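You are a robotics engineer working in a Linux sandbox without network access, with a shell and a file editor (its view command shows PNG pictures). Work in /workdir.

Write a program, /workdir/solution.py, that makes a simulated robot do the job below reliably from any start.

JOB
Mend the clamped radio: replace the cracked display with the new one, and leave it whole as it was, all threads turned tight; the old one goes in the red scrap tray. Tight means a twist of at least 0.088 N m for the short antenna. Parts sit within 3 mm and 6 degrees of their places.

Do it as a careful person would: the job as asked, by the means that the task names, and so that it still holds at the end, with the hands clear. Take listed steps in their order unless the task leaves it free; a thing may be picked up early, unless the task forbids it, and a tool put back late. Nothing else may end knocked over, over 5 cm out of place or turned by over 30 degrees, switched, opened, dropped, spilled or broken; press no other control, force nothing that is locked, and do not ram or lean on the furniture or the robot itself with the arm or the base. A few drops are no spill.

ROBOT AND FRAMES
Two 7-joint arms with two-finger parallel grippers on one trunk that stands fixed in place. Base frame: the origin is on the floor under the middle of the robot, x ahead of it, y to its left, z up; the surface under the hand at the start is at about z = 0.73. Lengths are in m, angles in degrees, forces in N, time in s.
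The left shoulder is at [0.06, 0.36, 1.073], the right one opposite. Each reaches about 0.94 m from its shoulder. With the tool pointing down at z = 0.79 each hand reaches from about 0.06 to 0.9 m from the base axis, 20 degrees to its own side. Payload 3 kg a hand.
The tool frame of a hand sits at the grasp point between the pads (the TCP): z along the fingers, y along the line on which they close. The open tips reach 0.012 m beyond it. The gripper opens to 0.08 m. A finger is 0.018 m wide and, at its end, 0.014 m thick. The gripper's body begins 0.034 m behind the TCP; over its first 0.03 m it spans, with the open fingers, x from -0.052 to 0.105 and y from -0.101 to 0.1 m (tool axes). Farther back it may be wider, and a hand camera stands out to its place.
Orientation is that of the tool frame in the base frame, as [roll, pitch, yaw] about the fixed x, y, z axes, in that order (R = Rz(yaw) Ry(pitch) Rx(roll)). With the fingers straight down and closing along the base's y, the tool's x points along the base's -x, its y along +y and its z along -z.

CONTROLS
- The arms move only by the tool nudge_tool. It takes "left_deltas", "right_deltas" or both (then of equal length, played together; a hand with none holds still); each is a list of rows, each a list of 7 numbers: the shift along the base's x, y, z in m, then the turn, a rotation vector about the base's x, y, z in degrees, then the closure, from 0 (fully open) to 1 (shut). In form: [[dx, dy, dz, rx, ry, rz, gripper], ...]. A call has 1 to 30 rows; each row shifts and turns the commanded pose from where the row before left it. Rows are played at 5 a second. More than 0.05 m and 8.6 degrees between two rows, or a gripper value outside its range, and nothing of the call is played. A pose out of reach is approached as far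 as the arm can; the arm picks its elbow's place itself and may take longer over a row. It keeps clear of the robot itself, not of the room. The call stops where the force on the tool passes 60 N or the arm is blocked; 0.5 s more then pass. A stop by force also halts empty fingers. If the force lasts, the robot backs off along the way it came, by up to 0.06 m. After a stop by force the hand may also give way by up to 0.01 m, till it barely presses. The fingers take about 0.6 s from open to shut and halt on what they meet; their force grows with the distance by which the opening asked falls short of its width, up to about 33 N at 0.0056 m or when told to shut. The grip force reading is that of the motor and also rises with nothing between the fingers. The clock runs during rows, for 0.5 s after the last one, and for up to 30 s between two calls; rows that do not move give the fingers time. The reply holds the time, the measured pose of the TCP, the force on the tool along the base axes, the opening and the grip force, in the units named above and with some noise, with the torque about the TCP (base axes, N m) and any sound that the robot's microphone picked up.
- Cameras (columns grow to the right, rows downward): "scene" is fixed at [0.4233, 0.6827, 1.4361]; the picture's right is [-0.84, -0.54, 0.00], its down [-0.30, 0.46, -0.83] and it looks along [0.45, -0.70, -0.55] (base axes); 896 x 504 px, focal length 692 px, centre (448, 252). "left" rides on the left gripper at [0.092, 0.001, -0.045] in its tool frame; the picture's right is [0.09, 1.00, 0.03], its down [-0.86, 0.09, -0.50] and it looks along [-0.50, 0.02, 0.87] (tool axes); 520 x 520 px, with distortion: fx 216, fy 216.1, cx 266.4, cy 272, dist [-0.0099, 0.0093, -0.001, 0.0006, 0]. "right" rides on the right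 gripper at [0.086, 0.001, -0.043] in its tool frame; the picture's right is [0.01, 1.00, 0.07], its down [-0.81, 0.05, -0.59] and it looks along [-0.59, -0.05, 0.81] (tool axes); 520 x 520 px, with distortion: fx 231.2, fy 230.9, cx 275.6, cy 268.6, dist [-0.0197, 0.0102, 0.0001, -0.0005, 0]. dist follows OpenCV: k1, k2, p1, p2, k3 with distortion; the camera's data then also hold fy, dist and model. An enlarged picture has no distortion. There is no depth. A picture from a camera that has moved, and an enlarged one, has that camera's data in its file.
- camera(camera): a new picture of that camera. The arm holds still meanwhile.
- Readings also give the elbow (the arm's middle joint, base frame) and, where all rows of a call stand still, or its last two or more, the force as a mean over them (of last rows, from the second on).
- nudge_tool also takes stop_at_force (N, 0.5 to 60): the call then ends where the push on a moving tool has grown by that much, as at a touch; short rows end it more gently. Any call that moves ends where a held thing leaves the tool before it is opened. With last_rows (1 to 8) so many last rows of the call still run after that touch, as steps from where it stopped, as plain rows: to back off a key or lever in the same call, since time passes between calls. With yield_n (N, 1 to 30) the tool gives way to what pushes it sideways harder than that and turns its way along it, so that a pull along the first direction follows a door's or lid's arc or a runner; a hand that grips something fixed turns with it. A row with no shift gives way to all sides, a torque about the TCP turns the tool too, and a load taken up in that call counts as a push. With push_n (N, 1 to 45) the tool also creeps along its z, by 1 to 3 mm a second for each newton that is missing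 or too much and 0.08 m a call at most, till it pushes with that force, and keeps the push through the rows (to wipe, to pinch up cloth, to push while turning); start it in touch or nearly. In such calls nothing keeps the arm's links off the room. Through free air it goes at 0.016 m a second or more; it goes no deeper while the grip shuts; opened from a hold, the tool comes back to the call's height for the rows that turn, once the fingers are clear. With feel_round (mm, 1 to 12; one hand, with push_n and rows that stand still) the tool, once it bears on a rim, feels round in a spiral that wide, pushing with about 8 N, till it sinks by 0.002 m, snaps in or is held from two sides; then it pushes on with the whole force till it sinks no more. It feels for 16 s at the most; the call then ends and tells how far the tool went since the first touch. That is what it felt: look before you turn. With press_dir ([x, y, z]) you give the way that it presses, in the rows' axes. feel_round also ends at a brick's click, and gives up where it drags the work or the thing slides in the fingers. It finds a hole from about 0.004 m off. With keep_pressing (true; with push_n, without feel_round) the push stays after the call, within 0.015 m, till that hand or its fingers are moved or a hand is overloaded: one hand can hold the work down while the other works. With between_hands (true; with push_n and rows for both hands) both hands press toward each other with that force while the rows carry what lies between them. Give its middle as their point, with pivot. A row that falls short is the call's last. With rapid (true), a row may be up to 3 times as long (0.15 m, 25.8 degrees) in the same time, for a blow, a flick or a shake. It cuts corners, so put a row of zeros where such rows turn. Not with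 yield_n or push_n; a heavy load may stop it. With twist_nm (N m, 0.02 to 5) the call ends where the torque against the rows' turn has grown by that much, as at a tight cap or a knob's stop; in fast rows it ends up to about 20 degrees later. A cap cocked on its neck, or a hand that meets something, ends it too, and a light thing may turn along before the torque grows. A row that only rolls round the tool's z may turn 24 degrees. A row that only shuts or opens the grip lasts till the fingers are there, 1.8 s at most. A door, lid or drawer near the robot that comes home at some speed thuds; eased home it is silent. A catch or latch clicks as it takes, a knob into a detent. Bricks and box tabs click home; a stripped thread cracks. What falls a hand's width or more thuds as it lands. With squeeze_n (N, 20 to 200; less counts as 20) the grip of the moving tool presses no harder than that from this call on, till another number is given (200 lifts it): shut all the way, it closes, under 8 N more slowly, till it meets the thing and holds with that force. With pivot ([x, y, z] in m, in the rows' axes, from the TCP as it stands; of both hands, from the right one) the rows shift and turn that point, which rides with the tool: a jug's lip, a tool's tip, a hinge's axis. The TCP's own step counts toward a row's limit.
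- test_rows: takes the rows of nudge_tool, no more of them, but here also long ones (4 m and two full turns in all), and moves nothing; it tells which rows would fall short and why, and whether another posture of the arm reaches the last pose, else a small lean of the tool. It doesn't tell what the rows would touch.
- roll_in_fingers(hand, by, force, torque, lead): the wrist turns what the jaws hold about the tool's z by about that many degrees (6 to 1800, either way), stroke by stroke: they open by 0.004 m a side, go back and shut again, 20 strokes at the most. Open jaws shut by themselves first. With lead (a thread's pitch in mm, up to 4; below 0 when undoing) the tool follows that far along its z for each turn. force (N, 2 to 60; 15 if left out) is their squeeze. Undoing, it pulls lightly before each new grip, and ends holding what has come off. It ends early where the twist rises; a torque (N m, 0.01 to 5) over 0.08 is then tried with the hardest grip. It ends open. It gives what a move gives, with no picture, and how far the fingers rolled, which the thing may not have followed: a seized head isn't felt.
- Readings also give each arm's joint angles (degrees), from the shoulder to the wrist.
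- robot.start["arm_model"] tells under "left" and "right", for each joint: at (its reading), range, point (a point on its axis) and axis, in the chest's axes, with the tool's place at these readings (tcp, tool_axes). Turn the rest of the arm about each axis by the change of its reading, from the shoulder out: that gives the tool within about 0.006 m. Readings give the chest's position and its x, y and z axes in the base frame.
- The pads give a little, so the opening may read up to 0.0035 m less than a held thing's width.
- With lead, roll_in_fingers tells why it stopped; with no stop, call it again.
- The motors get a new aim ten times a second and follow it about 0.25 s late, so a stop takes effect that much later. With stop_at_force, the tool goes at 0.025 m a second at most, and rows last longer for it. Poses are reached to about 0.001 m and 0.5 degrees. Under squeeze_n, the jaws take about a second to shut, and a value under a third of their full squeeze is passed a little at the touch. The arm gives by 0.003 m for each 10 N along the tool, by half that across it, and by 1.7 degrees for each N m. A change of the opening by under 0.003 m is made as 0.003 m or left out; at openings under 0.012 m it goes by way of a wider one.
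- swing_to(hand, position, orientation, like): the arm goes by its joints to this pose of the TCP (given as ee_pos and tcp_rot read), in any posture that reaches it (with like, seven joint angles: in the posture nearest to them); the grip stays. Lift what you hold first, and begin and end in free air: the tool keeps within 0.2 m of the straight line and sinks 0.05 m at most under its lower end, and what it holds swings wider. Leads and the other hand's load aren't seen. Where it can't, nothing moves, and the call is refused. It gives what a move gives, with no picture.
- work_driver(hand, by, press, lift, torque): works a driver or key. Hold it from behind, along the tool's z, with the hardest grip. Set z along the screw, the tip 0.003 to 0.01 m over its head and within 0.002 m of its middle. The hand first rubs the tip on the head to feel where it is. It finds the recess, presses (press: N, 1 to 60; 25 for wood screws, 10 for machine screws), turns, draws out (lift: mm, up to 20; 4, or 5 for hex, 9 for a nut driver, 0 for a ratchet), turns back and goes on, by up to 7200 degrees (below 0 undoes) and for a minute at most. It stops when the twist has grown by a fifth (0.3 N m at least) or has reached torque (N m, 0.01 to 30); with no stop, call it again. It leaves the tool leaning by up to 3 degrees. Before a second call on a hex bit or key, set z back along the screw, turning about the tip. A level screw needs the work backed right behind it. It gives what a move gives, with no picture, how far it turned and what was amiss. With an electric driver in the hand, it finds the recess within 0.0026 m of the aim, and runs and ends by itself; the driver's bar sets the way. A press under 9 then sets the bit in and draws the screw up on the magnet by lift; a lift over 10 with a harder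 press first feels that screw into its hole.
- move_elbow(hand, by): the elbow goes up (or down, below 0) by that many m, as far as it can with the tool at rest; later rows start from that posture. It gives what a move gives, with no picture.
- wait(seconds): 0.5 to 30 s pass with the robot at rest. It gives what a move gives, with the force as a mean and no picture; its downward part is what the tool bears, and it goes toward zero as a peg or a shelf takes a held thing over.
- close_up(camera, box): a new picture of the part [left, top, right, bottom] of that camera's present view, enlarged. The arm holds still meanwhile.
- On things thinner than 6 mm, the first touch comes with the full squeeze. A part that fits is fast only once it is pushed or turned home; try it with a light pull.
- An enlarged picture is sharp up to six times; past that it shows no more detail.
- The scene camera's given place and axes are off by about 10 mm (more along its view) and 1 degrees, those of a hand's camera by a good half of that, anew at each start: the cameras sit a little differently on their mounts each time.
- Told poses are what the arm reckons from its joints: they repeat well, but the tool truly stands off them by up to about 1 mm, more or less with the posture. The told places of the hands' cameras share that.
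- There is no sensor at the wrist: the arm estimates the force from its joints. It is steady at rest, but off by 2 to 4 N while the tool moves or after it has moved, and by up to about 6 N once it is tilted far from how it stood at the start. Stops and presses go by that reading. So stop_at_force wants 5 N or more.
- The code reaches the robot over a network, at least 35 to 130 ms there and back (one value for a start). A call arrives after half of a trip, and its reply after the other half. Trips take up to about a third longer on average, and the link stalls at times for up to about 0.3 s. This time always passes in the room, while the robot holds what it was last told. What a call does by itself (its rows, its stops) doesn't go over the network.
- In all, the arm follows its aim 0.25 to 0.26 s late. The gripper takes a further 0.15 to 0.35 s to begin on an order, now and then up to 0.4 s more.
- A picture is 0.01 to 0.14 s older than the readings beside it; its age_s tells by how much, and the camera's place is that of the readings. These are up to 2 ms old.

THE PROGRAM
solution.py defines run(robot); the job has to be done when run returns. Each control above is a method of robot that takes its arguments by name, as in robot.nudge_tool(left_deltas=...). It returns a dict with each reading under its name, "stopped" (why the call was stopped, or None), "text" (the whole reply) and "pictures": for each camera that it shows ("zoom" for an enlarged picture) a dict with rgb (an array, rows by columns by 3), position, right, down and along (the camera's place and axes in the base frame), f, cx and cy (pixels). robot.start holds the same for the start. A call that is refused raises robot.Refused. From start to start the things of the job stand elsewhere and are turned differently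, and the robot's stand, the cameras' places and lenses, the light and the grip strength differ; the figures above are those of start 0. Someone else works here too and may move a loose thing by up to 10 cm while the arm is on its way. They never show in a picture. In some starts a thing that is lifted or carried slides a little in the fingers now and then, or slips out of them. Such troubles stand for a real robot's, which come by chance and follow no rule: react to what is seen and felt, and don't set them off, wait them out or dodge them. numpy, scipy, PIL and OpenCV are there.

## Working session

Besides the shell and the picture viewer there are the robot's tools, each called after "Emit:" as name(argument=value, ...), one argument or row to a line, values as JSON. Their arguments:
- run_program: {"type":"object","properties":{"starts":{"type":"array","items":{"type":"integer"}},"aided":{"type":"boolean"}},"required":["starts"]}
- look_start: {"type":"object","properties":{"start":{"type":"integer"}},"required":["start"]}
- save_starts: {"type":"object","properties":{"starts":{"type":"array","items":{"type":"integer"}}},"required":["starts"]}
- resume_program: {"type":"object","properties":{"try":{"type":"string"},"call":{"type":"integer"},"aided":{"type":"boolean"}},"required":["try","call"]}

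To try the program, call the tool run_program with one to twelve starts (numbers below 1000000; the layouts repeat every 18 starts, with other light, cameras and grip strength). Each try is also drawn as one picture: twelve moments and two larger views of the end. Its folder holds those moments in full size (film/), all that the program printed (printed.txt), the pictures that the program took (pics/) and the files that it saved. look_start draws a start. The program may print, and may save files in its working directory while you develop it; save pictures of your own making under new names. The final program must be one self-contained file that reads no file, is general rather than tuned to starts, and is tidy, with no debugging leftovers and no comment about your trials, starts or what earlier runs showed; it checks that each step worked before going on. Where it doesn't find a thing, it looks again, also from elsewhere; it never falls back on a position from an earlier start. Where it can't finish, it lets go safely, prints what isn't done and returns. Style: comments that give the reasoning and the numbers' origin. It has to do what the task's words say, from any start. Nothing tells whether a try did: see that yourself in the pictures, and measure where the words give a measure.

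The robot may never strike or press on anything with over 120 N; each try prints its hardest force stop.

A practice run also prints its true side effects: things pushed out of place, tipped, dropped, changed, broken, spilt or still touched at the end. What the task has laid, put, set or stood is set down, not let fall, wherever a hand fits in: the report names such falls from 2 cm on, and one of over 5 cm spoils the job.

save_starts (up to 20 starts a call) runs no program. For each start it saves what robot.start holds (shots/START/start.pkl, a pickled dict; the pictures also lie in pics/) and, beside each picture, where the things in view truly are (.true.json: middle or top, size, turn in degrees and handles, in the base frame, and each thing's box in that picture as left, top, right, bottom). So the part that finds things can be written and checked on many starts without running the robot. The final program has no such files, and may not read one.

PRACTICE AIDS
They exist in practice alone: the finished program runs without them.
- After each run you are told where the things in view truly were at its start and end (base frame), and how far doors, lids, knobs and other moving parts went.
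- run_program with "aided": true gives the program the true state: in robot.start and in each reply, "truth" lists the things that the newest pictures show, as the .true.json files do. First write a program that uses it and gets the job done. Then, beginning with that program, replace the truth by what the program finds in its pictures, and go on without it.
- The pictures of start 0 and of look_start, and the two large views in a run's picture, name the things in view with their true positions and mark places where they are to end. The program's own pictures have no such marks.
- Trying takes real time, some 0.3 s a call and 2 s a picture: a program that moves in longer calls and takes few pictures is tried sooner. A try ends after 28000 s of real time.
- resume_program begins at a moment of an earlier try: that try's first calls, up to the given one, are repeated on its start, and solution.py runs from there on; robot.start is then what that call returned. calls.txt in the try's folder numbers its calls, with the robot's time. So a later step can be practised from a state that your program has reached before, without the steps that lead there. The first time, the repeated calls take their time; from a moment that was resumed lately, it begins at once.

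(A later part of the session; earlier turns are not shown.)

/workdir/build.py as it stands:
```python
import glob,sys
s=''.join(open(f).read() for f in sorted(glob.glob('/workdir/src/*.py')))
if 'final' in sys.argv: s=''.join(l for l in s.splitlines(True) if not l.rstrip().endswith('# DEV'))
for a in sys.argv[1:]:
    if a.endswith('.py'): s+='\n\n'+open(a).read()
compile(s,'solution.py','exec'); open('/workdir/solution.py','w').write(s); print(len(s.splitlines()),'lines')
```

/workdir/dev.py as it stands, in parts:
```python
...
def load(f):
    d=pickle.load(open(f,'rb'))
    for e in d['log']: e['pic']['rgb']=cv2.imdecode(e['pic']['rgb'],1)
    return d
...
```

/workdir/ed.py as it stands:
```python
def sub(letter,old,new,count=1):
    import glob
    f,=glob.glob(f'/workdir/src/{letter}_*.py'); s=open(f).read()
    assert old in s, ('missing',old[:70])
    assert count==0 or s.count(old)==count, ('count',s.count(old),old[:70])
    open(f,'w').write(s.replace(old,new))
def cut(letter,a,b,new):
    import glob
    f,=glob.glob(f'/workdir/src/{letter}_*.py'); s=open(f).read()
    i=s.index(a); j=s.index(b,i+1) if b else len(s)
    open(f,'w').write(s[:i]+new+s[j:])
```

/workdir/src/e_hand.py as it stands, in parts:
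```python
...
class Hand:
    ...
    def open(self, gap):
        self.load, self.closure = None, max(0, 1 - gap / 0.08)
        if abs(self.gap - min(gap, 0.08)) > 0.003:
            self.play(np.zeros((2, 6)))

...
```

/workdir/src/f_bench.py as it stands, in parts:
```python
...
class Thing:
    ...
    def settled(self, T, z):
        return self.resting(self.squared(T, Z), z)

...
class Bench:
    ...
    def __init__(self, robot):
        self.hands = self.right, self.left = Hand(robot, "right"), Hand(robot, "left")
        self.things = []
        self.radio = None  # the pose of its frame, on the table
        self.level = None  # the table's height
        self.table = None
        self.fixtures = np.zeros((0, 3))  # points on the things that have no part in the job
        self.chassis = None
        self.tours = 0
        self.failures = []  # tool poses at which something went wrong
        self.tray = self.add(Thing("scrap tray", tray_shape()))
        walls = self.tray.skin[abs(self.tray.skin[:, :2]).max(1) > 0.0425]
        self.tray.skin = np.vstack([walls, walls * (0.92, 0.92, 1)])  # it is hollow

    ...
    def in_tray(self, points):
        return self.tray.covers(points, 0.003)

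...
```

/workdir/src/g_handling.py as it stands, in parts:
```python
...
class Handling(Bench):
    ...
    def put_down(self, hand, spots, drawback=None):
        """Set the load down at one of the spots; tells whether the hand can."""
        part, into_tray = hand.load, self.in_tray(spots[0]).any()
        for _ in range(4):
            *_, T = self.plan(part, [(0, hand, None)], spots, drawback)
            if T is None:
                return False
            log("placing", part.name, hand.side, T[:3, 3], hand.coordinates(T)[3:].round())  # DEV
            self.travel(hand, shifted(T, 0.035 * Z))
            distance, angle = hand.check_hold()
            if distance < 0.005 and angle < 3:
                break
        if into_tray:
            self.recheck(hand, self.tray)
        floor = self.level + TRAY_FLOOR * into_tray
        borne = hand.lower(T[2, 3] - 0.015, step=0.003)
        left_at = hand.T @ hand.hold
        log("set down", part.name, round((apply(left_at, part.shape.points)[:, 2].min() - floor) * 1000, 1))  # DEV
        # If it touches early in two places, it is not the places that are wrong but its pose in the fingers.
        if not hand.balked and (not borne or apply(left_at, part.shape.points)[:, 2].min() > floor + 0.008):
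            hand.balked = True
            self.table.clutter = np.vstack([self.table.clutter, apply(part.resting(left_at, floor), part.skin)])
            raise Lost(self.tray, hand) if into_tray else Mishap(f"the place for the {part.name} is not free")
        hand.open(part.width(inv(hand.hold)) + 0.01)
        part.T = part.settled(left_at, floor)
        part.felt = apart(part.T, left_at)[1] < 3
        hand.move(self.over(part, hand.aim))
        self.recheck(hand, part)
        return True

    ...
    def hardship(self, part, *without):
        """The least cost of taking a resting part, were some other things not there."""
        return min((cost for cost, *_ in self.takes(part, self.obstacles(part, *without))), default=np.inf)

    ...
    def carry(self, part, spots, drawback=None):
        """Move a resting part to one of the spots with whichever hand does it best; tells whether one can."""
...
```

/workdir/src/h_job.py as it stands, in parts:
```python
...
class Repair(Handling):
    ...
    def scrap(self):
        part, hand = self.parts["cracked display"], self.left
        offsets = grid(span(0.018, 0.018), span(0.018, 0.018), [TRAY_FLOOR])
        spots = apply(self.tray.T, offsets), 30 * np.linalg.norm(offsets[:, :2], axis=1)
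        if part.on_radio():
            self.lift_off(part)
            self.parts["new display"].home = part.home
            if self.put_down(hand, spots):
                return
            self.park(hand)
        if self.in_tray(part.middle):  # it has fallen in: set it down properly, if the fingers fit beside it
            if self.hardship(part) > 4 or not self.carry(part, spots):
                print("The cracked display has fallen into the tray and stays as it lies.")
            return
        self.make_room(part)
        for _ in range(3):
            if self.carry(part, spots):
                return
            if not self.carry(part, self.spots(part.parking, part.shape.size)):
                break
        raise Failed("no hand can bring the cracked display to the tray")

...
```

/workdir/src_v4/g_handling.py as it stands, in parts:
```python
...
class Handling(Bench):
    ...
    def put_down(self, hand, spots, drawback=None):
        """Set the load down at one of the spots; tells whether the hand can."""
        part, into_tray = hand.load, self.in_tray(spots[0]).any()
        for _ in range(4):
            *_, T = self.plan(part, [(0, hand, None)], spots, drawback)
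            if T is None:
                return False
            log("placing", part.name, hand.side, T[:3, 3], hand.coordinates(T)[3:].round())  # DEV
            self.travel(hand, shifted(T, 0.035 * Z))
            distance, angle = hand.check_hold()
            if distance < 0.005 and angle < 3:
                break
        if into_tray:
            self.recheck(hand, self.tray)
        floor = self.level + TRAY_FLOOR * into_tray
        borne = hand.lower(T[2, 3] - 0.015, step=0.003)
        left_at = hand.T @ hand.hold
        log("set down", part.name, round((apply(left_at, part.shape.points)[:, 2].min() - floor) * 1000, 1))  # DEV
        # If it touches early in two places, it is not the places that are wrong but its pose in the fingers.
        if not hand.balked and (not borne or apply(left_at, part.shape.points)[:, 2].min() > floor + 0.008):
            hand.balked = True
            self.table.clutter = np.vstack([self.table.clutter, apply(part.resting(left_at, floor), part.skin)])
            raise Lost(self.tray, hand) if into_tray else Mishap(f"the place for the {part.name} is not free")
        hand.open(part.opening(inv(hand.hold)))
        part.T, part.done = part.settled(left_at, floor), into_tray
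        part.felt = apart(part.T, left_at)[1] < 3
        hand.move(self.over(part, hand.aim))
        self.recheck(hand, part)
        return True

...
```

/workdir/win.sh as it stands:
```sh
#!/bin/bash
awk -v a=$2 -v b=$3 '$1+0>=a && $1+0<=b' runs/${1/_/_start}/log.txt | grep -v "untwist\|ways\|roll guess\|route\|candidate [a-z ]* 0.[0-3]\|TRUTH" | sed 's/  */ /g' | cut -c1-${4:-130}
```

```bash
cd /workdir && cp -r src src_v5 && python - <<'E'
from ed import *
sub('f','''self.tray.skin = np.vstack([walls, walls * (0.92, 0.92, 1)])  # it is hollow''','''self.tray.skin = np.vstack([walls * (s, s, 1) for s in (0.96, 1.04)])  # it is hollow; a fit lies mid-wall''')
sub('g','''        part.T = part.settled(left_at, floor)
''','''        part.T, part.done = part.settled(left_at, floor), into_tray
''')
sub('h','''        if self.in_tray(part.middle):  # it has fallen in: set it down properly, if the fingers fit beside it
            if self.hardship(part) > 4 or not self.carry(part, spots):
''','''        if self.in_tray(part.middle):  # if it has fallen in, set it down properly where the fingers fit beside it
            if not part.done and (self.hardship(part) > 4 or not self.carry(part, spots)):
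''')
E
cat t_dry.py; python build.py; export OMP_NUM_THREADS=1; timeout 500 python t_dry.py 'runs/031_*' 1 12
```

```text
"""Planner dry run: random resting poses; count carries until the part can be fitted."""
from dev import *
use('abcdefgh')
import sys,time,collections
rng=np.random.default_rng(int(sys.argv[2])); N=int(sys.argv[3]); G=globals()
runs=[r for r in sorted(glob.glob(sys.argv[1])) if any(True for _ in kept(r,G,'bench'))]
res=collections.defaultdict(list); t0=time.time()
for run in runs:
  B0=thaw(run,G,1e5); log=lambda *a:None
  for n in range(N):
    for h in B0.hands: h.reaches=None
    B=copy.deepcopy(B0)
    for h in B.hands: h.reaches=lambda p:True
    name=str(rng.choice(['antenna','volume knob','channel knob','housing','new display'])); part=B.parts[name]
    if part.round: B.parts['housing'].T=B.parts['housing'].home
    obs=B.obstacles(part); turns=part.turns(False)+([part.resting(pose(turn=180*X),0)]*4 if 'knob' in name else [])
    while True:
        T=pose(B.radio[:3,3]+[*rng.normal([-0.04,0.05],0.09),0],rng.uniform(0,360)*Z)@turns[rng.integers(len(turns))]
        sk=apply(T,part.skin)
        if obs.query(sk)[0].min()>0.005 and (abs(apply(inv(B.radio),sk)[:,:2])>(0.042,0.056)).any(1).all() and -0.22<apply(inv(B.radio),sk)[:,0].min() and apply(inv(B.radio),sk)[:,0].max()<0.19: break
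    part.T=T; seq=[]
    def pick(hand,part,T):
        seq.append(f"{hand.side[0]}{B.cost(hand,T[None],part.opening(inv(part.T)@T),B.obstacles(part))[0]:.1f}")
        hand.load,hand.hold,part.T=part,part.held(inv(part.T)@T),None
    def put_down(hand,spots,drawback=None):
        part=hand.load; *_,T=B.plan(part,[(0,hand,None)],spots,drawback)
        if T is None: return False
        part.T=part.settled(T@hand.hold,B.level); hand.load=None
        seq.append(f"({B.cost(hand,T[None],part.opening(inv(hand.hold)),B.obstacles(part))[0]:.1f} u{part.T[2,2]:.0f} l{apart(part.T,T@hand.hold)[1]:.0f})"); return True
    B.pick,B.put_down=pick,put_down
    try: B.fetch(part); k=len(seq)//2
    except (Failed,Mishap) as e: k=9
    res[name].append(k)
    if k>2 or len(sys.argv)>4: print(run[-2:],name,apply(inv(B.radio)@T,part.shape.middle).round(3),(inv(B.radio)@T)[:3,2].round(1),k,*seq)
for k,v in res.items(): print(k,sorted(collections.Counter(v).items()))
print(round(time.time()-t0),'s')
1894 lines
t0 channel knob [ 0.148 -0.057  0.007] [0.7 0.8 0. ] 9
t0 housing [0.023 0.109 0.061] [-0.  0. -1.] 3 l1.0 (0.8 u-0 l0) l0.5 (0.2 u-0 l0) l2.5 (0.7 u1 l0) l0.0
t0 housing [-0.011  0.131  0.061] [-0.  0. -1.] 3 l1.2 (0.8 u-0 l0) l0.5 (0.2 u-0 l0) l2.5 (0.7 u1 l0) l0.0
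t1 housing [ 0.134 -0.066  0.061] [ 0.  0. -1.] 3 l0.6 (0.3 u-1 l0) l0.5 (1.4 u-0 l0) l4.4 (1.6 u1 l10) l0.0
t1 new display [ 0.121 -0.022  0.022] [0.9 0.4 0. ] 9
10 channel knob [-0.067  0.044  0.007] [ 0.7 -0.7  0. ] 9
channel knob [(1, 8), (2, 13), (9, 2)]
volume knob [(0, 1), (1, 13), (2, 16)]
antenna [(0, 2), (1, 21), (2, 12)]
housing [(0, 4), (1, 12), (2, 8), (3, 3)]
new display [(0, 1), (1, 15), (2, 12), (9, 1)]
112 s
```

Emit:
run_program(
  starts=[72,73,74,75,76,77,78,79,80,81,82,83],
)

```text
start 72: the program ran to its end; ended at 650 s after 311 calls; force stops 0; side effects: none; picture: runs/032_start72/film.png
truly, at the start (base frame, m): new display middle [0.9, -0.13, 0.75], turned 23.0 degrees; radio housing middle [0.699, 0.078, 0.825], turned -87.0 degrees; channel knob middle [0.706, 0.076, 0.897], turned -87.0 degrees; volume knob middle [0.707, 0.057, 0.896], turned -87.0 degrees; short antenna middle [0.705, 0.099, 0.93], turned -87.0 degrees; cracked display middle [0.692, 0.077, 0.856], turned -87.0 degrees; red scrap tray top [0.671, -0.069, 0.734], turned -139.0 degrees; scrap tray middle [0.671, -0.069, 0.741], turned -139.0 degrees; brush cap middle [0.578, 0.395, 0.749], turned 93.0 degrees; display holder middle [0.78, -0.185, 0.738], turned 35.0 degrees; swab tube middle [0.68, 0.408, 0.764], turned -114.0 degrees; tube cap middle [0.563, 0.467, 0.74], turned 137.0 degrees
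truly, at the end (base frame, m): new display middle [0.692, 0.077, 0.856], turned -87.0 degrees; radio housing middle [0.699, 0.078, 0.825], turned -88.0 degrees; channel knob middle [0.706, 0.076, 0.897], turned -87.0 degrees; volume knob middle [0.707, 0.057, 0.896], turned -86.0 degrees; short antenna middle [0.705, 0.099, 0.93], turned -165.0 degrees; cracked display middle [0.672, -0.07, 0.754], turned -120.0 degrees; red scrap tray top [0.671, -0.069, 0.734], turned -139.0 degrees; dusting brush middle [0.63, 0.533, 0.77], turned -142.0 degrees; battery pocket middle [0.602, -0.517, 0.755], turned -122.0 degrees; tube cap middle [0.563, 0.467, 0.74], turned 137.0 degrees; brush cap middle [0.578, 0.395, 0.749], turned 93.0 degrees; cleaning caddy middle [0.63, 0.67, 0.743], turned -93.0 degrees
The radio is mended.

start 73: the program ran to its end; ended at 712 s after 354 calls; force stops 0; side effects: none; picture: runs/032_start73/film.png
truly, at the start (base frame, m): new display middle [0.761, 0.014, 0.743], turned 4.0 degrees; radio housing middle [0.71, 0.104, 0.817], turned -82.0 degrees; channel knob middle [0.717, 0.103, 0.889], turned -82.0 degrees; volume knob middle [0.72, 0.084, 0.888], turned -82.0 degrees; short antenna middle [0.714, 0.125, 0.922], turned -82.0 degrees; cracked display middle [0.703, 0.103, 0.848], turned -82.0 degrees; red scrap tray top [0.536, 0.047, 0.726], turned -78.0 degrees; tube cap middle [0.509, 0.363, 0.733], turned 145.0 degrees; brush cap middle [0.51, 0.437, 0.743], turned 134.0 degrees
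truly, at the end (base frame, m): new display middle [0.703, 0.102, 0.848], turned -82.0 degrees; radio housing middle [0.71, 0.103, 0.817], turned -82.0 degrees; channel knob middle [0.717, 0.103, 0.889], turned -56.0 degrees; volume knob middle [0.72, 0.084, 0.888], turned -82.0 degrees; short antenna middle [0.714, 0.125, 0.922], turned -105.0 degrees; cracked display middle [0.537, 0.047, 0.747], turned -120.0 degrees; red scrap tray top [0.536, 0.047, 0.726], turned -78.0 degrees; bottle cap middle [0.53, 0.5, 0.736], turned 128.0 degrees; brush cap middle [0.51, 0.437, 0.743], turned 134.0 degrees; dusting brush middle [0.636, 0.458, 0.765], turned -129.0 degrees; cleaning caddy middle [0.588, 0.642, 0.736], turned -88.0 degrees; tube cap middle [0.509, 0.363, 0.733], turned 145.0 degrees
The radio is mended.

start 74: the program ran to its end; ended at 678 s after 315 calls; force stops 0; side effects: none; picture: runs/032_start74/film.png
truly, at the start (base frame, m): new display middle [0.654, 0.005, 0.733], turned -175.0 degrees; radio housing middle [0.627, 0.117, 0.802], turned -90.0 degrees; channel knob middle [0.634, 0.115, 0.867], turned -90.0 degrees; volume knob middle [0.634, 0.097, 0.865], turned -90.0 degrees; short antenna middle [0.634, 0.137, 0.897], turned -90.0 degrees; cracked display middle [0.62, 0.117, 0.829], turned -90.0 degrees; red scrap tray top [0.529, -0.051, 0.719], turned 100.0 degrees; scrap tray middle [0.529, -0.051, 0.726], turned 100.0 degrees; display holder middle [0.735, -0.104, 0.722], turned 48.0 degrees; brush cap middle [0.556, 0.435, 0.736], turned 85.0 degrees; swab tube middle [0.644, 0.419, 0.751], turned -77.0 degrees; tube cap middle [0.511, 0.463, 0.725], turned 73.0 degrees
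truly, at the end (base frame, m): new display middle [0.621, 0.117, 0.829], turned -89.0 degrees; radio housing middle [0.628, 0.116, 0.802], turned -89.0 degrees; channel knob middle [0.634, 0.115, 0.867], turned -89.0 degrees; volume knob middle [0.634, 0.097, 0.865], turned -90.0 degrees; short antenna middle [0.634, 0.137, 0.897], turned -148.0 degrees; cracked display middle [0.532, -0.052, 0.737], turned -120.0 degrees; red scrap tray top [0.531, -0.052, 0.719], turned 100.0 degrees; battery pocket middle [0.566, -0.53, 0.762], turned -125.0 degrees; bottle cap middle [0.441, 0.516, 0.728], turned 142.0 degrees; dusting brush middle [0.613, 0.524, 0.757], turned -50.0 degrees; battery pocket middle [0.634, -0.529, 0.762], turned -118.0 degrees; tube cap middle [0.511, 0.463, 0.725], turned 73.0 degrees; brush cap middle [0.556, 0.435, 0.736], turned 85.0 degrees; cleaning caddy middle [0.558, 0.662, 0.729], turned -90.0 degrees; swab tube middle [0.644, 0.419, 0.751], turned -77.0 degrees
The radio is mended.

start 75: the program ran to its end; ended at 665 s after 312 calls; force stops 0; side effects: none; picture: runs/032_start75/film.png
truly, at the start (base frame, m): new display middle [0.681, 0.127, 0.746], turned 142.0 degrees; radio housing middle [0.618, 0.052, 0.82], turned -92.0 degrees; channel knob middle [0.625, 0.05, 0.891], turned -92.0 degrees; volume knob middle [0.624, 0.032, 0.89], turned -92.0 degrees; short antenna middle [0.626, 0.072, 0.924], turned -92.0 degrees; cracked display middle [0.611, 0.053, 0.851], turned -92.0 degrees; red scrap tray top [0.503, -0.099, 0.729], turned 93.0 degrees; scrap tray middle [0.503, -0.099, 0.736], turned 93.0 degrees; display holder middle [0.678, -0.147, 0.734], turned 34.0 degrees; brush cap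 middle [0.573, 0.377, 0.744], turned 66.0 degrees; tube cap middle [0.536, 0.424, 0.735], turned 65.0 degrees; swab tube middle [0.629, 0.46, 0.758], turned -44.0 degrees
truly, at the end (base frame, m): new display middle [0.612, 0.052, 0.851], turned -91.0 degrees; radio housing middle [0.618, 0.053, 0.82], turned -91.0 degrees; channel knob middle [0.625, 0.05, 0.891], turned -91.0 degrees; volume knob middle [0.624, 0.032, 0.89], turned -91.0 degrees; short antenna middle [0.626, 0.072, 0.924], turned 120.0 degrees; cracked display middle [0.504, -0.099, 0.75], turned -120.0 degrees; red scrap tray top [0.503, -0.099, 0.729], turned 93.0 degrees; battery pocket middle [0.518, -0.588, 0.748], turned -101.0 degrees; dusting brush middle [0.573, 0.497, 0.763], turned -110.0 degrees; bottle cap middle [0.517, 0.477, 0.737], turned 71.0 degrees; battery pocket middle [0.621, -0.58, 0.748], turned -89.0 degrees; cleaning caddy middle [0.56, 0.647, 0.738], turned -72.0 degrees; tube cap middle [0.536, 0.424, 0.735], turned 65.0 degrees; swab tube middle [0.629, 0.46, 0.758], turned -44.0 degrees; brush cap middle [0.573, 0.377, 0.744], turned 66.0 degrees
The radio is mended.

start 76: the program ran to its end; ended at 742 s after 371 calls; force stops 0; side effects: none; picture: runs/032_start76/film.png
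truly, at the start (base frame, m): new display middle [0.506, -0.213, 0.749], turned 76.0 degrees; radio housing middle [0.558, 0.008, 0.827], turned -92.0 degrees; channel knob middle [0.565, 0.006, 0.901], turned -92.0 degrees; volume knob middle [0.564, -0.013, 0.9], turned -92.0 degrees; short antenna middle [0.566, 0.028, 0.936], turned -92.0 degrees; cracked display middle [0.551, 0.008, 0.859], turned -92.0 degrees; red scrap tray top [0.652, -0.075, 0.731], turned 82.0 degrees; leaflet middle [0.843, 0.089, 0.855], turned -95.0 degrees
truly, at the end (base frame, m): new display middle [0.551, 0.008, 0.859], turned -92.0 degrees; radio housing middle [0.559, 0.008, 0.827], turned -92.0 degrees; channel knob middle [0.565, 0.006, 0.901], turned -92.0 degrees; volume knob middle [0.564, -0.013, 0.9], turned -113.0 degrees; short antenna middle [0.566, 0.028, 0.936], turned 75.0 degrees; cracked display middle [0.65, -0.077, 0.753], turned 105.0 degrees; red scrap tray top [0.653, -0.075, 0.732], turned 82.0 degrees; battery pocket middle [0.454, -0.641, 0.759], turned -56.0 degrees; dusting brush middle [0.587, 0.49, 0.765], turned -91.0 degrees; battery pocket middle [0.553, -0.66, 0.759], turned -130.0 degrees; bottle cap middle [0.449, 0.439, 0.74], turned 130.0 degrees; brush cap middle [0.496, 0.416, 0.746], turned 85.0 degrees; cleaning caddy middle [0.512, 0.649, 0.74], turned -86.0 degrees; cleaner bottle middle [0.619, 0.434, 0.769], turned -75.0 degrees; tube cap middle [0.425, 0.361, 0.737], turned 115.0 degrees
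The radio is mended.

start 77: the program ran to its end; ended at 869 s after 455 calls; force stops 0; side effects: none; picture: runs/032_start77/film.png
truly, at the start (base frame, m): new display middle [0.728, -0.049, 0.742], turned -177.0 degrees; radio housing middle [0.712, 0.068, 0.811], turned -105.0 degrees; channel knob middle [0.718, 0.064, 0.877], turned -105.0 degrees; volume knob middle [0.713, 0.046, 0.876], turned -105.0 degrees; short antenna middle [0.724, 0.086, 0.907], turned -105.0 degrees; cracked display middle [0.705, 0.07, 0.839], turned -105.0 degrees; red scrap tray top [0.812, -0.031, 0.728], turned -81.0 degrees; display holder middle [0.698, -0.143, 0.731], turned -60.0 degrees; scrap tray middle [0.812, -0.031, 0.735], turned -81.0 degrees; brush cap middle [0.751, 0.416, 0.744], turned 35.0 degrees; tube cap middle [0.633, 0.5, 0.734], turned 93.0 degrees
truly, at the end (base frame, m): new display middle [0.705, 0.07, 0.839], turned -104.0 degrees; radio housing middle [0.712, 0.068, 0.811], turned -104.0 degrees; channel knob middle [0.718, 0.064, 0.877], turned -105.0 degrees; volume knob middle [0.713, 0.046, 0.876], turned -3.0 degrees; short antenna middle [0.724, 0.086, 0.907], turned 103.0 degrees; cracked display middle [0.79, -0.015, 0.746], turned -91.0 degrees; red scrap tray top [0.805, -0.033, 0.728], turned -81.0 degrees; battery pocket middle [0.489, -0.547, 0.756], turned -105.0 degrees; battery pocket middle [0.57, -0.567, 0.756], turned -117.0 degrees; tube cap middle [0.633, 0.5, 0.734], turned 93.0 degrees
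The radio is mended.

start 78: the program ran to its end; ended at 689 s after 297 calls; force stops 0; side effects: none; picture: runs/032_start78/film.png
truly, at the start (base frame, m): 
truly, at the end (base frame, m): new display middle [0.557, 0.054, 0.839], turned -91.0 degrees; radio housing middle [0.564, 0.054, 0.809], turned -91.0 degrees; channel knob middle [0.571, 0.052, 0.879], turned -91.0 degrees; volume knob middle [0.57, 0.034, 0.877], turned -91.0 degrees; short antenna middle [0.571, 0.073, 0.911], turned -134.0 degrees; cracked display middle [0.467, -0.017, 0.74], turned 165.0 degrees; red scrap tray top [0.467, -0.016, 0.721], turned -180.0 degrees; dusting brush middle [0.508, 0.49, 0.754], turned -78.0 degrees; battery pocket middle [0.538, -0.574, 0.75], turned -34.0 degrees; brush cap middle [0.46, 0.456, 0.735], turned 136.0 degrees; bottle cap middle [0.386, 0.517, 0.728], turned 106.0 degrees; battery pocket middle [0.61, -0.598, 0.75], turned -96.0 degrees; cleaning caddy middle [0.501, 0.675, 0.729], turned -84.0 degrees; swab tube middle [0.613, 0.453, 0.749], turned -51.0 degrees; tube cap middle [0.392, 0.369, 0.726], turned 67.0 degrees; cleaner bottle middle [0.689, 0.475, 0.758], turned -91.0 degrees
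The radio is mended.

start 79: the program ran to its end; ended at 643 s after 283 calls; force stops 0; side effects: none; picture: runs/032_start79/film.png
truly, at the start (base frame, m): 
truly, at the end (base frame, m): new display middle [0.591, 0.111, 0.816], turned -95.0 degrees; radio housing middle [0.599, 0.111, 0.786], turned -96.0 degrees; channel knob middle [0.605, 0.108, 0.857], turned -96.0 degrees; volume knob middle [0.604, 0.09, 0.856], turned -95.0 degrees; short antenna middle [0.607, 0.13, 0.89], turned -174.0 degrees; cracked display middle [0.486, -0.072, 0.716], turned -120.0 degrees; red scrap tray top [0.483, -0.071, 0.696], turned 98.0 degrees; battery pocket middle [0.444, -0.538, 0.762], turned -40.0 degrees; battery pocket middle [0.536, -0.485, 0.762], turned -77.0 degrees; tube cap middle [0.445, 0.473, 0.702], turned 73.0 degrees; brush cap middle [0.576, 0.473, 0.712], turned 138.0 degrees; charger cover middle [0.724, -0.576, 0.783], turned -109.0 degrees; dusting brush middle [0.629, 0.622, 0.732], turned -146.0 degrees; swab tube middle [0.652, 0.53, 0.727], turned -141.0 degrees
The radio is mended.

start 80: the program ran to its end; ended at 771 s after 373 calls; force stops 0; side effects: none; picture: runs/032_start80/film.png
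truly, at the start (base frame, m): new display middle [0.824, -0.046, 0.71], turned -46.0 degrees; radio housing middle [0.603, 0.111, 0.78], turned -86.0 degrees; channel knob middle [0.61, 0.109, 0.846], turned -86.0 degrees; volume knob middle [0.612, 0.091, 0.844], turned -86.0 degrees; short antenna middle [0.609, 0.131, 0.876], turned -86.0 degrees; cracked display middle [0.596, 0.11, 0.808], turned -86.0 degrees; red scrap tray top [0.507, -0.059, 0.696], turned -117.0 degrees; swab tube middle [0.545, 0.444, 0.725], turned -86.0 degrees; battery pocket middle [0.609, -0.425, 0.75], turned -120.0 degrees; brush cap middle [0.483, 0.47, 0.711], turned 144.0 degrees; dusting brush middle [0.589, 0.502, 0.73], turned -74.0 degrees; display holder middle [0.739, -0.005, 0.699], turned -53.0 degrees; scrap tray middle [0.507, -0.059, 0.703], turned -117.0 degrees; air blower middle [0.708, 0.474, 0.741], turned -37.0 degrees; battery pocket middle [0.703, -0.482, 0.75], turned -109.0 degrees; tube cap middle [0.37, 0.44, 0.701], turned 75.0 degrees
truly, at the end (base frame, m): new display middle [0.597, 0.11, 0.808], turned -86.0 degrees; radio housing middle [0.604, 0.11, 0.78], turned -85.0 degrees; channel knob middle [0.61, 0.109, 0.846], turned -87.0 degrees; volume knob middle [0.612, 0.091, 0.844], turned -86.0 degrees; short antenna middle [0.609, 0.131, 0.876], turned -125.0 degrees; cracked display middle [0.509, -0.059, 0.714], turned -150.0 degrees; red scrap tray top [0.508, -0.06, 0.696], turned -117.0 degrees; brush cap middle [0.483, 0.47, 0.711], turned 144.0 degrees; dusting brush middle [0.589, 0.502, 0.73], turned -74.0 degrees; bottle cap middle [0.386, 0.503, 0.704], turned 117.0 degrees; swab tube middle [0.545, 0.444, 0.725], turned -86.0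 degrees; battery pocket middle [0.609, -0.425, 0.75], turned -120.0 degrees; cleaning caddy middle [0.473, 0.639, 0.704], turned -83.0 degrees; tube cap middle [0.37, 0.44, 0.701], turned 75.0 degrees; cleaner bottle middle [0.658, 0.563, 0.734], turned -132.0 degrees
solution.py:1489: UserWarning: Gimbal lock detected. Setting third angle to zero since it is not possible to uniquely determine all angles.
  self.travel(hand, shifted(T, 0.035 * Z))
The radio is mended.

start 81: the program ran to its end; ended at 905 s after 507 calls; force stops 0; side effects: none; picture: runs/032_start81/film.png
truly, at the start (base frame, m): new display middle [0.744, -0.113, 0.755], turned 58.0 degrees; radio housing middle [0.691, 0.044, 0.823], turned -80.0 degrees; channel knob middle [0.698, 0.043, 0.889], turned -80.0 degrees; volume knob middle [0.702, 0.025, 0.888], turned -80.0 degrees; short antenna middle [0.694, 0.065, 0.919], turned -80.0 degrees; cracked display middle [0.684, 0.042, 0.851], turned -80.0 degrees; red scrap tray top [0.817, 0.011, 0.741], turned -119.0 degrees; swab tube middle [0.662, 0.373, 0.774], turned -131.0 degrees; brush cap middle [0.501, 0.407, 0.758], turned 46.0 degrees; dusting brush middle [0.534, 0.476, 0.779], turned -114.0 degrees; air blower middle [0.756, 0.353, 0.792], turned -76.0 degrees; cleaner bottle middle [0.668, 0.501, 0.784], turned -89.0 degrees; tube cap middle [0.408, 0.392, 0.747], turned 101.0 degrees; bottle cap middle [0.413, 0.465, 0.75], turned 61.0 degrees
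truly, at the end (base frame, m): new display middle [0.685, 0.042, 0.851], turned -80.0 degrees; radio housing middle [0.692, 0.044, 0.823], turned -80.0 degrees; channel knob middle [0.698, 0.043, 0.889], turned -89.0 degrees; volume knob middle [0.702, 0.025, 0.888], turned -79.0 degrees; short antenna middle [0.694, 0.065, 0.919], turned -158.0 degrees; cracked display middle [0.819, 0.034, 0.759], turned -136.0 degrees; red scrap tray top [0.82, 0.012, 0.741], turned -120.0 degrees; dusting brush middle [0.534, 0.476, 0.779], turned -114.0 degrees; cleaning caddy middle [0.493, 0.633, 0.75], turned -81.0 degrees; brush cap middle [0.501, 0.407, 0.758], turned 46.0 degrees; tube cap middle [0.408, 0.392, 0.747], turned 101.0 degrees; cleaner bottle middle [0.668, 0.501, 0.784], turned -89.0 degrees; swab tube middle [0.662, 0.373, 0.774], turned -131.0 degrees
The radio is mended.

start 82: the program ran to its end; ended at 678 s after 336 calls; force stops 0; side effects: none; picture: runs/032_start82/film.png
truly, at the start (base frame, m): new display middle [0.69, 0.045, 0.712], turned 107.0 degrees; radio housing middle [0.614, 0.153, 0.782], turned -79.0 degrees; channel knob middle [0.62, 0.152, 0.848], turned -79.0 degrees; volume knob middle [0.624, 0.134, 0.847], turned -79.0 degrees; short antenna middle [0.616, 0.174, 0.879], turned -79.0 degrees; cracked display middle [0.606, 0.151, 0.81], turned -79.0 degrees; red scrap tray top [0.62, -0.059, 0.697], turned -76.0 degrees; scrap tray middle [0.62, -0.059, 0.704], turned -76.0 degrees; display holder middle [0.77, -0.043, 0.701], turned 49.0 degrees; battery pocket middle [0.695, -0.453, 0.761], turned -71.0 degrees; swab tube middle [0.521, 0.463, 0.728], turned -107.0 degrees
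truly, at the end (base frame, m): new display middle [0.606, 0.151, 0.81], turned -79.0 degrees; radio housing middle [0.613, 0.152, 0.782], turned -79.0 degrees; channel knob middle [0.62, 0.152, 0.848], turned -79.0 degrees; volume knob middle [0.624, 0.134, 0.847], turned -79.0 degrees; short antenna middle [0.616, 0.174, 0.879], turned 171.0 degrees; cracked display middle [0.622, -0.059, 0.716], turned -120.0 degrees; red scrap tray top [0.62, -0.059, 0.697], turned -76.0 degrees; dusting brush middle [0.532, 0.592, 0.734], turned -69.0 degrees; brush cap middle [0.444, 0.478, 0.713], turned 99.0 degrees; swab tube middle [0.521, 0.463, 0.728], turned -107.0 degrees; bottle cap middle [0.422, 0.59, 0.706], turned 48.0 degrees; cleaner bottle middle [0.604, 0.625, 0.738], turned -124.0 degrees; air blower middle [0.624, 0.497, 0.746], turned -65.0 degrees; tube cap middle [0.346, 0.509, 0.703], turned 155.0 degrees; battery pocket middle [0.695, -0.453, 0.761], turned -71.0 degrees
The radio is mended.

start 83: the program ran to its end; ended at 657 s after 335 calls; force stops 0; side effects: none; picture: runs/032_start83/film.png
truly, at the start (base frame, m): new display middle [0.573, -0.166, 0.71], turned -69.0 degrees; radio housing middle [0.581, 0.016, 0.787], turned -84.0 degrees; channel knob middle [0.588, 0.015, 0.86], turned -84.0 degrees; volume knob middle [0.59, -0.004, 0.859], turned -84.0 degrees; short antenna middle [0.586, 0.037, 0.894], turned -84.0 degrees; cracked display middle [0.574, 0.016, 0.818], turned -84.0 degrees; red scrap tray top [0.698, -0.069, 0.693], turned -176.0 degrees; swab tube middle [0.541, 0.325, 0.724], turned -111.0 degrees; dusting brush middle [0.499, 0.433, 0.729], turned -34.0 degrees; air blower middle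 [0.608, 0.435, 0.742], turned -36.0 degrees; tube cap middle [0.409, 0.308, 0.699], turned 109.0 degrees; antenna holder middle [0.706, 0.336, 0.702], turned 108.0 degrees
truly, at the end (base frame, m): new display middle [0.574, 0.015, 0.818], turned -84.0 degrees; radio housing middle [0.582, 0.016, 0.787], turned -83.0 degrees; channel knob middle [0.588, 0.015, 0.86], turned -119.0 degrees; volume knob middle [0.59, -0.004, 0.859], turned -28.0 degrees; short antenna middle [0.586, 0.037, 0.894], turned -143.0 degrees; cracked display middle [0.7, -0.07, 0.714], turned -150.0 degrees; red scrap tray top [0.698, -0.069, 0.693], turned -176.0 degrees; battery pocket middle [0.558, -0.621, 0.749], turned -85.0 degrees; dusting brush middle [0.499, 0.433, 0.729], turned -34.0 degrees; battery pocket middle [0.653, -0.547, 0.749], turned -85.0 degrees; brush cap middle [0.428, 0.424, 0.709], turned 73.0 degrees; cleaning caddy middle [0.446, 0.645, 0.702], turned -84.0 degrees; air blower middle [0.608, 0.435, 0.742], turned -36.0 degrees
The radio is mended.
```

```bash
cd /workdir && cat lg.sh; ./lg.sh 032 'RECOVER|!!.*(left the|thud)|blocked|gone|make room|off ' | grep -v "=====" | cut -c1-200; python -c "import scipy;print(scipy.__version__)"; ./lg.sh 032 'plan cracked' | cut -c1-120
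```

```text
#!/bin/bash
# lg.sh RUN PATTERN : grep the logs of a run
for d in $(ls -d runs/$1_start* | sort -t t -k3 -n); do grep -E "$2" $d/log.txt | cut -c1-${3:-150} | sed "s/^/${d#runs/*_start} /"; done
72  202.1 !! None it has come off its thread and is still held [0.7048 0.099  0.9636]
73  217.4 !! None it has come off its thread and is still held [0.7141 0.1257 0.9525]
73  443.4 RECOVER the housing has slid in the fingers
74  219.3 !! None it has come off its thread and is still held [0.6337 0.137  0.9249]
75  208.1 !! None it has come off its thread and is still held [0.6254 0.0732 0.9536]
75  645.6 RECOVER the antenna is not where it should be
76  210.2 !! None it has come off its thread and is still held [0.5654 0.0276 0.9672]
76  513.7 !! thud, thud stopped in row 20 (left hand): the held thing left the tool; the commanded pose is now the [0.5657 0.0281 1.0054]
76  513.7 RECOVER the antenna is not where it should be
77  218.8 !! None it has come off its thread and is still held [0.7245 0.0872 0.9351]
77  312.8 !! None stopped in row 7 (left hand): the held thing left the tool; the commanded pose is now the  [0.6316 0.1991 0.8481]
77  312.8 RECOVER the housing is not where it should be
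77  571.5 !! thud, thud stopped in row 14 (left hand): the held thing left the tool; the commanded pose is now the [0.7423 0.0917 0.9284]
77  571.5 RECOVER the volume knob is not where it should be
78  237.3 !! None it has come off its thread and is still held [0.5705 0.073  0.9437]
79  221.9 !! None it has come off its thread and is still held [0.6078 0.1314 0.9213]
80  224.9 !! None it has come off its thread and is still held [0.6084 0.1312 0.9044]
80  317.6 !! thud, thud stopped in row 7 (left hand): the held thing left the tool; the commanded pose is now the  [0.5563 0.1526 0.9973]
80  317.6 RECOVER the housing is not where it should be
81  211.0 !! None it has come off its thread and is still held [0.6945 0.0638 0.9468]
81  219.3 !! None stopped in row 27 (left hand): the held thing left the tool; the commanded pose is now the [0.5496 0.2406 0.8306]
81  219.3 RECOVER the antenna is not where it should be
81  399.9 !! thud stopped in row 12 (right hand): the held thing left the tool; the commanded pose is now th [ 0.6711 -0.0743  0.8761]
81  399.9 RECOVER the new display is not where it should be
81  550.3 RECOVER the housing has slid in the fingers
81  612.3 !! thud stopped in row 6 (left hand): the held thing left the tool; the commanded pose is now the  [0.7806 0.1709 0.9306]
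81  612.3 RECOVER the channel knob is not where it should be
82  214.2 !! None it has come off its thread and is still held [0.6161 0.1746 0.9069]
83  212.9 !! None it has come off its thread and is still held [0.5854 0.0365 0.9275]
83  247.1 !! thud stopped in row 12 (left hand): the held thing left the tool; the commanded pose is now the [0.6232 0.138  0.8631]
83  247.1 RECOVER the volume knob is not where it should be
1.16.1
72  319.3 plan cracked display 8 1.0
73  337.3 plan cracked display 9 0.7
74  342.8 plan cracked display 9 1.0
75  330.1 plan cracked display 9 0.8
76  331.7 plan cracked display 8 1.1
77  391.6 plan cracked display 9 12.2
78  357.0 plan cracked display 9 1.1
79  344.0 plan cracked display 8 0.7
80  400.5 plan cracked display 8 1.2
81  357.9 plan cracked display 9 5.8
82  334.1 plan cracked display 9 0.8
83  363.4 plan cracked display 8 1.1
```

View /workdir/runs/032_start77/film.png

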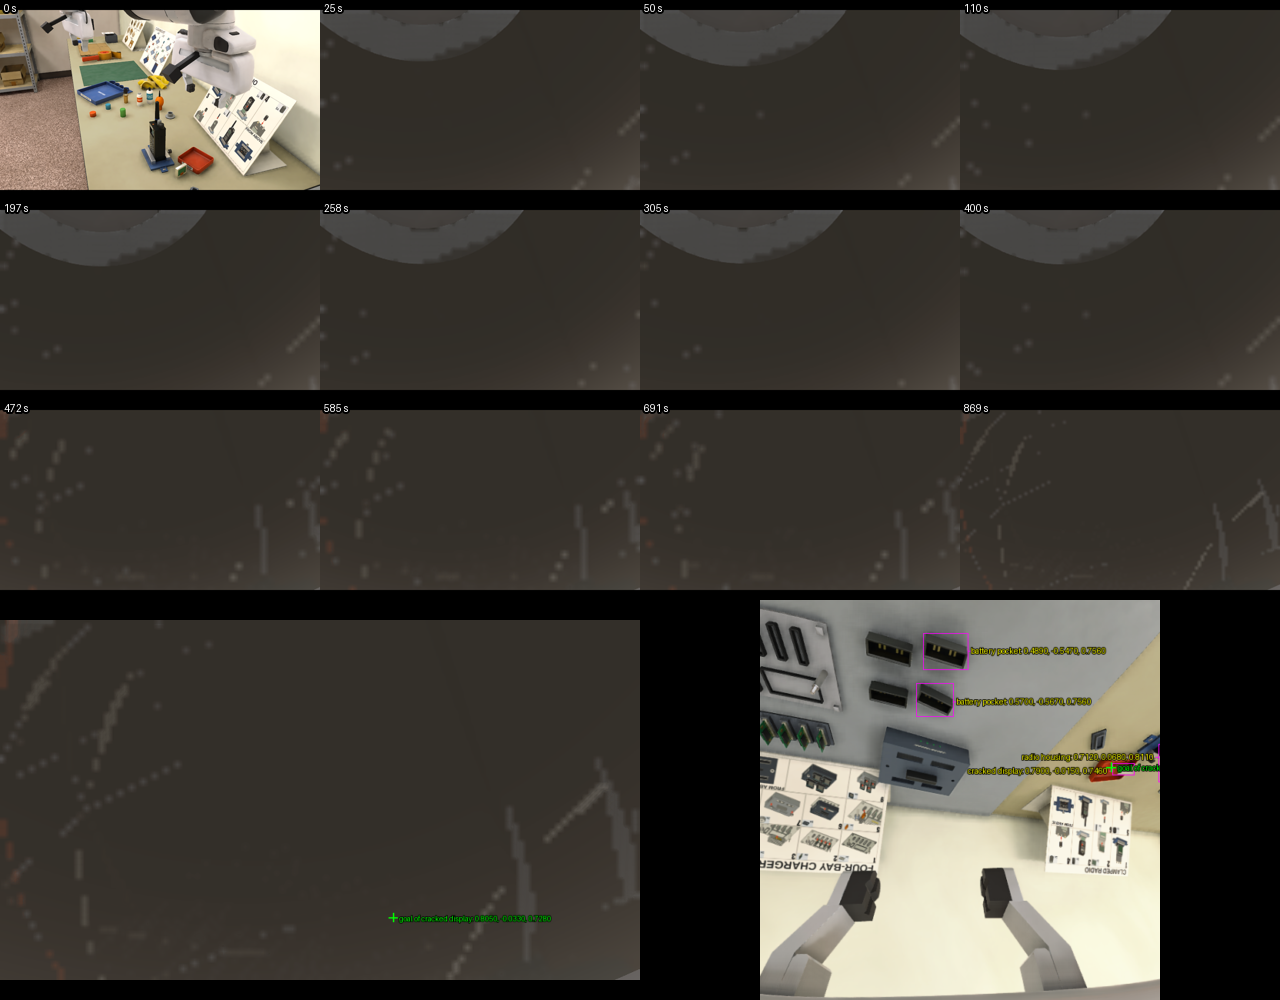

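```bash
cd /workdir && python - <<'E'
import pickle,numpy as np,glob
np.set_printoptions(precision=3,suppress=True)
for s in list(range(0,37))+[54]:
    try: d=pickle.load(open(f'shots/{s}/start.pkl','rb'))
    except Exception as e: print(s,e); continue
    p=d['pictures']['scene']; print(s,np.array(p['position']),np.array(p['along']),d['left_ee_pos'],d['right_ee_pos'])
E
ls runs/032_start77 runs/032_start77/pics | head -20
```

```text
0 [0.423 0.683 1.436] [ 0.45  -0.702 -0.551] [0.4451, 0.263, 1.1232] [0.5059, -0.2358, 1.0891]
1 [ 0.524 -0.581  1.474] [ 0.104  0.795 -0.598] [0.5277, 0.2606, 1.1767] [0.5717, -0.1402, 1.1028]
2 [ 0.458 -0.12   1.742] [ 0.159  0.181 -0.97 ] [0.4811, 0.3066, 1.1613] [0.5616, -0.2104, 1.1091]
3 [0.198 0.677 1.389] [ 0.429 -0.779 -0.457] [0.5757, 0.3599, 1.187] [0.5754, -0.193, 1.1894]
4 [ 0.299 -0.032  1.79 ] [ 0.222  0.032 -0.975] [0.4959, 0.2241, 1.1429] [0.4865, -0.2805, 1.0988]
5 [0.52  0.634 1.45 ] [ 0.268 -0.759 -0.593] [0.5447, 0.2287, 1.1088] [0.5062, -0.2108, 1.1514]
6 [ 0.167 -0.54   1.478] [ 0.514  0.568 -0.643] [0.5978, 0.3608, 1.1123] [0.5805, -0.278, 1.0947]
7 [0.087 0.576 1.398] [ 0.537 -0.663 -0.521] [0.5765, 0.2745, 1.1399] [0.6215, -0.1546, 1.1259]
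8 [0.351 0.689 1.43 ] [ 0.278 -0.75  -0.6  ] [0.4606, 0.2511, 1.0706] [0.5143, -0.1949, 1.0764]
9 [ 0.602 -0.434  1.583] [ 0.213  0.556 -0.803] [0.5224, 0.2, 1.0849] [0.528, -0.2036, 1.1341]
10 [ 0.435 -0.086  1.665] [ 0.232  0.25  -0.94 ] [0.5473, 0.3418, 1.0424] [0.4951, -0.1551, 1.0695]
11 [ 0.325 -0.007  1.679] [ 0.276 -0.006 -0.961] [0.5693, 0.2857, 1.1439] [0.4887, -0.2152, 1.0683]
12 [ 0.554 -0.56   1.47 ] [ 0.23   0.701 -0.675] [0.5652, 0.3569, 1.1328] [0.4814, -0.1933, 1.0545]
13 [0.291 0.566 1.435] [ 0.425 -0.659 -0.62 ] [0.6482, 0.2382, 1.1184] [0.6002, -0.1712, 1.036]
14 [0.381 0.856 1.451] [ 0.286 -0.776 -0.562] [0.4082, 0.349, 1.0897] [0.5625, -0.1132, 1.1374]
15 [ 0.091 -0.551  1.348] [ 0.63   0.594 -0.501] [0.6328, 0.2161, 1.1855] [0.541, -0.3315, 1.12]
16 [0.434 0.052 1.718] [ 0.207 -0.006 -0.978] [0.5155, 0.2455, 1.0983] [0.6507, -0.1567, 1.1208]
17 [0.327 0.542 1.47 ] [ 0.298 -0.733 -0.612] [0.5982, 0.215, 1.158] [0.5578, -0.2277, 1.0678]
18 [0.399 0.554 1.567] [ 0.484 -0.538 -0.691] [0.4685, 0.2569, 1.1377] [0.6078, -0.2078, 1.1557]
19 [ 0.56  -0.641  1.411] [ 0.061  0.852 -0.52 ] [0.4543, 0.257, 1.1553] [0.5021, -0.1664, 1.1625]
20 [0.305 0.712 1.395] [ 0.334 -0.79  -0.514] [0.4513, 0.2834, 1.0629] [0.5149, -0.1269, 1.0733]
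21 [0.238 0.674 1.397] [ 0.383 -0.772 -0.508] [0.4898, 0.2957, 1.1748] [0.633, -0.2378, 1.0988]
22 [-0.006 -0.549  1.369] [ 0.629  0.609 -0.483] [0.4945, 0.1634, 1.1897] [0.5403, -0.2713, 1.1599]
23 [0.559 0.511 1.589] [ 0.339 -0.518 -0.786] [0.5684, 0.2253, 1.1073] [0.5404, -0.2348, 1.1301]
24 [0.475 0.668 1.548] [ 0.09  -0.697 -0.711] [0.4961, 0.1976, 1.1201] [0.5001, -0.1451, 1.1003]
25 [ 0.317 -0.542  1.474] [ 0.238  0.685 -0.688] [0.4894, 0.3333, 1.0911] [0.616, -0.244, 1.1257]
26 [0.438 0.131 1.75 ] [ 0.181 -0.078 -0.98 ] [0.5293, 0.2738, 1.0717] [0.5753, -0.1307, 1.0871]
27 [ 0.599 -0.465  1.552] [ 0.25   0.588 -0.77 ] [0.594, 0.3135, 1.153] [0.5555, -0.1894, 1.1529]
28 [ 0.295 -0.379  1.472] [ 0.37   0.577 -0.728] [0.5354, 0.2857, 1.1334] [0.576, -0.0773, 1.1358]
29 [ 0.312 -0.617  1.391] [ 0.293  0.757 -0.584] [0.5883, 0.2402, 1.0617] [0.5888, -0.2413, 1.1599]
30 [ 0.671 -0.606  1.421] [ 0.028  0.775 -0.632] [0.518, 0.326, 1.0662] [0.5923, -0.1494, 1.1395]
31 [0.401 0.038 1.706] [ 0.224 -0.003 -0.975] [0.5355, 0.2306, 1.061] [0.4973, -0.2016, 1.1261]
32 [0.283 0.782 1.503] [ 0.395 -0.691 -0.605] [0.4893, 0.3418, 1.1318] [0.5101, -0.0879, 1.1801]
33 [0.61  0.601 1.394] [ 0.022 -0.821 -0.57 ] [0.6027, 0.1168, 1.1792] [0.5124, -0.3401, 1.0956]
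34 [0.303 0.628 1.379] [ 0.395 -0.742 -0.542] [0.491, 0.2188, 1.1029] [0.4911, -0.2085, 1.0709]
35 [ 0.386 -0.655  1.415] [ 0.241  0.743 -0.625] [0.5147, 0.1901, 1.1442] [0.4655, -0.2736, 1.0997]
36 [ 0.51  -0.575  1.452] [ 0.228  0.757 -0.613] [0.5709, 0.2853, 1.1978] [0.5078, -0.1563, 1.1113]
54 [0.222 0.483 1.514] [ 0.621 -0.413 -0.666] [0.6428, 0.2752, 1.1651] [0.6057, -0.232, 1.1329]
runs/032_start77:
calls.txt
film
film.png
keep.pkl
log.txt
pics
printed.txt
solution.py

runs/032_start77/pics:
000_left.json
000_left.png
000_right.json
000_right.png
000_scene.json
000_scene.png
005_left.json
005_left.png
007_zoom.json
```

```bash
cd /workdir && ./win.sh 032_77 375 470 170; ./win.sh 032_75 590 665 170; ./win.sh 032_73 420 470 170
```

```text
 385.8 close cracked display 0.0428 0.0432 1
 386.8 pulled cracked display [-0.4407 -0.2066 -0.1834] [ 0.0719 -0.1218 0.3263]
 391.6 hold cracked display 0.96 [ 1.0019 -0.0021 0.0544] [-0. 0.7 0.1]
 391.6 plan cracked display 9 12.2
 391.6 placing cracked display left [ 0.7866 -0.0147 0.7603] [ -0. -10. -0.]
 396.1 hold cracked display 0.96 [-0.2346 -0.0052 0.1969] [-0. 0.1 0.1]
 396.1 still scrap tray 0.88 [-2.1 -0.9 0. ] 1.7
 401.2 set down cracked display 0.2
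 403.6 still cracked display 0.94 [ 4.1 -0. 0. ] 0.0
 403.6 ===== fit the new display
 409.4 plan new display 361 4.3
 409.4 pick new display right [ 0.7299 -0.0477 0.7572] [ 0. 0. 93.]
 415.8 mount right [ 2.4 -6.7 1.3] 0.92
 422.0 still new display 0.9 [-1.1 -1.3 0. ] 0.1
 430.9 close new display 0.0428 0.0432 1
 432.3 plan new display 10 0.6
 432.3 placing new display right [0.58 0.04 0.7582] [ 0. -0. 60.]
 436.0 hold new display 0.71 [-0.6085 0.0723 0.1564] [0. 0.8 0.6]
 440.9 set down new display -0.2
 443.1 still new display 0.86 [-0.274 -0.7445 0. ] 0.4
 449.6 pick new display left [0.5831 0.0441 0.7572] [ -0. 0. -120.]
 455.6 still new display 0.85 [-0.2419 0.3155 0. ] 0.6
 463.8 close new display 0.0428 0.0432 1
 629.8 !! None the twist at the wrist rose to the torque asked for [0.6252 0.0726 0.9467]
 629.8 roll {'torque': 0.1} 1012.0 0.0222 [-0.2 -2.5 1. ]
 641.8 !! None the twist at the wrist rose to the torque asked for [0.6252 0.0726 0.9468]
 641.8 roll {'torque': 0.14} 2.0 0.0222 [-0.2 -2.5 1.1]
 645.6 still antenna 0.23 [ 1.4 -0.4 0. ] 0.0
 645.6 RECOVER the antenna is not where it should be
 660.4 seat antenna 0.75 [ 0.5 -2.2 0.3]
 660.4 ===== take the hands away
 422.9 still new display 0.77 [ 0.448 -0.4085 0. ] 0.1
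 422.9 ===== fit the housing
 422.9 pick housing left [0.5601 0.2204 0.8321] [ -0. 0. -59.]
 428.6 still housing 0.88 [-0.0412 -0.6416 0. ] 0.1
 437.0 close housing 0.0621 0.0623 1
 443.4 hold housing 0.81 [-1.3 -0.1 18.6] [ 0.1 0.3 -0.1]
 443.4 RECOVER the housing has slid in the fingers
 443.4 plan housing 7 0.0
 443.4 placing housing left [0.5592 0.2214 0.85 ] [ -0. -0. -60.]
 447.9 hold housing 0.82 [ 0.0596 -0.0037 -0.0831] [-0. -0.1 0. ]
 452.7 set down housing 0.4
 455.0 still housing 0.7 [0.2064 0.1453 0. ] 0.4
 455.0 pick housing left [0.5603 0.2205 0.8321] [ -0. -0. -60.]
 456.5 still housing 0.82 [ 0.09 -0.1472 0. ] 0.1
 465.1 close housing 0.0621 0.0623 1
```

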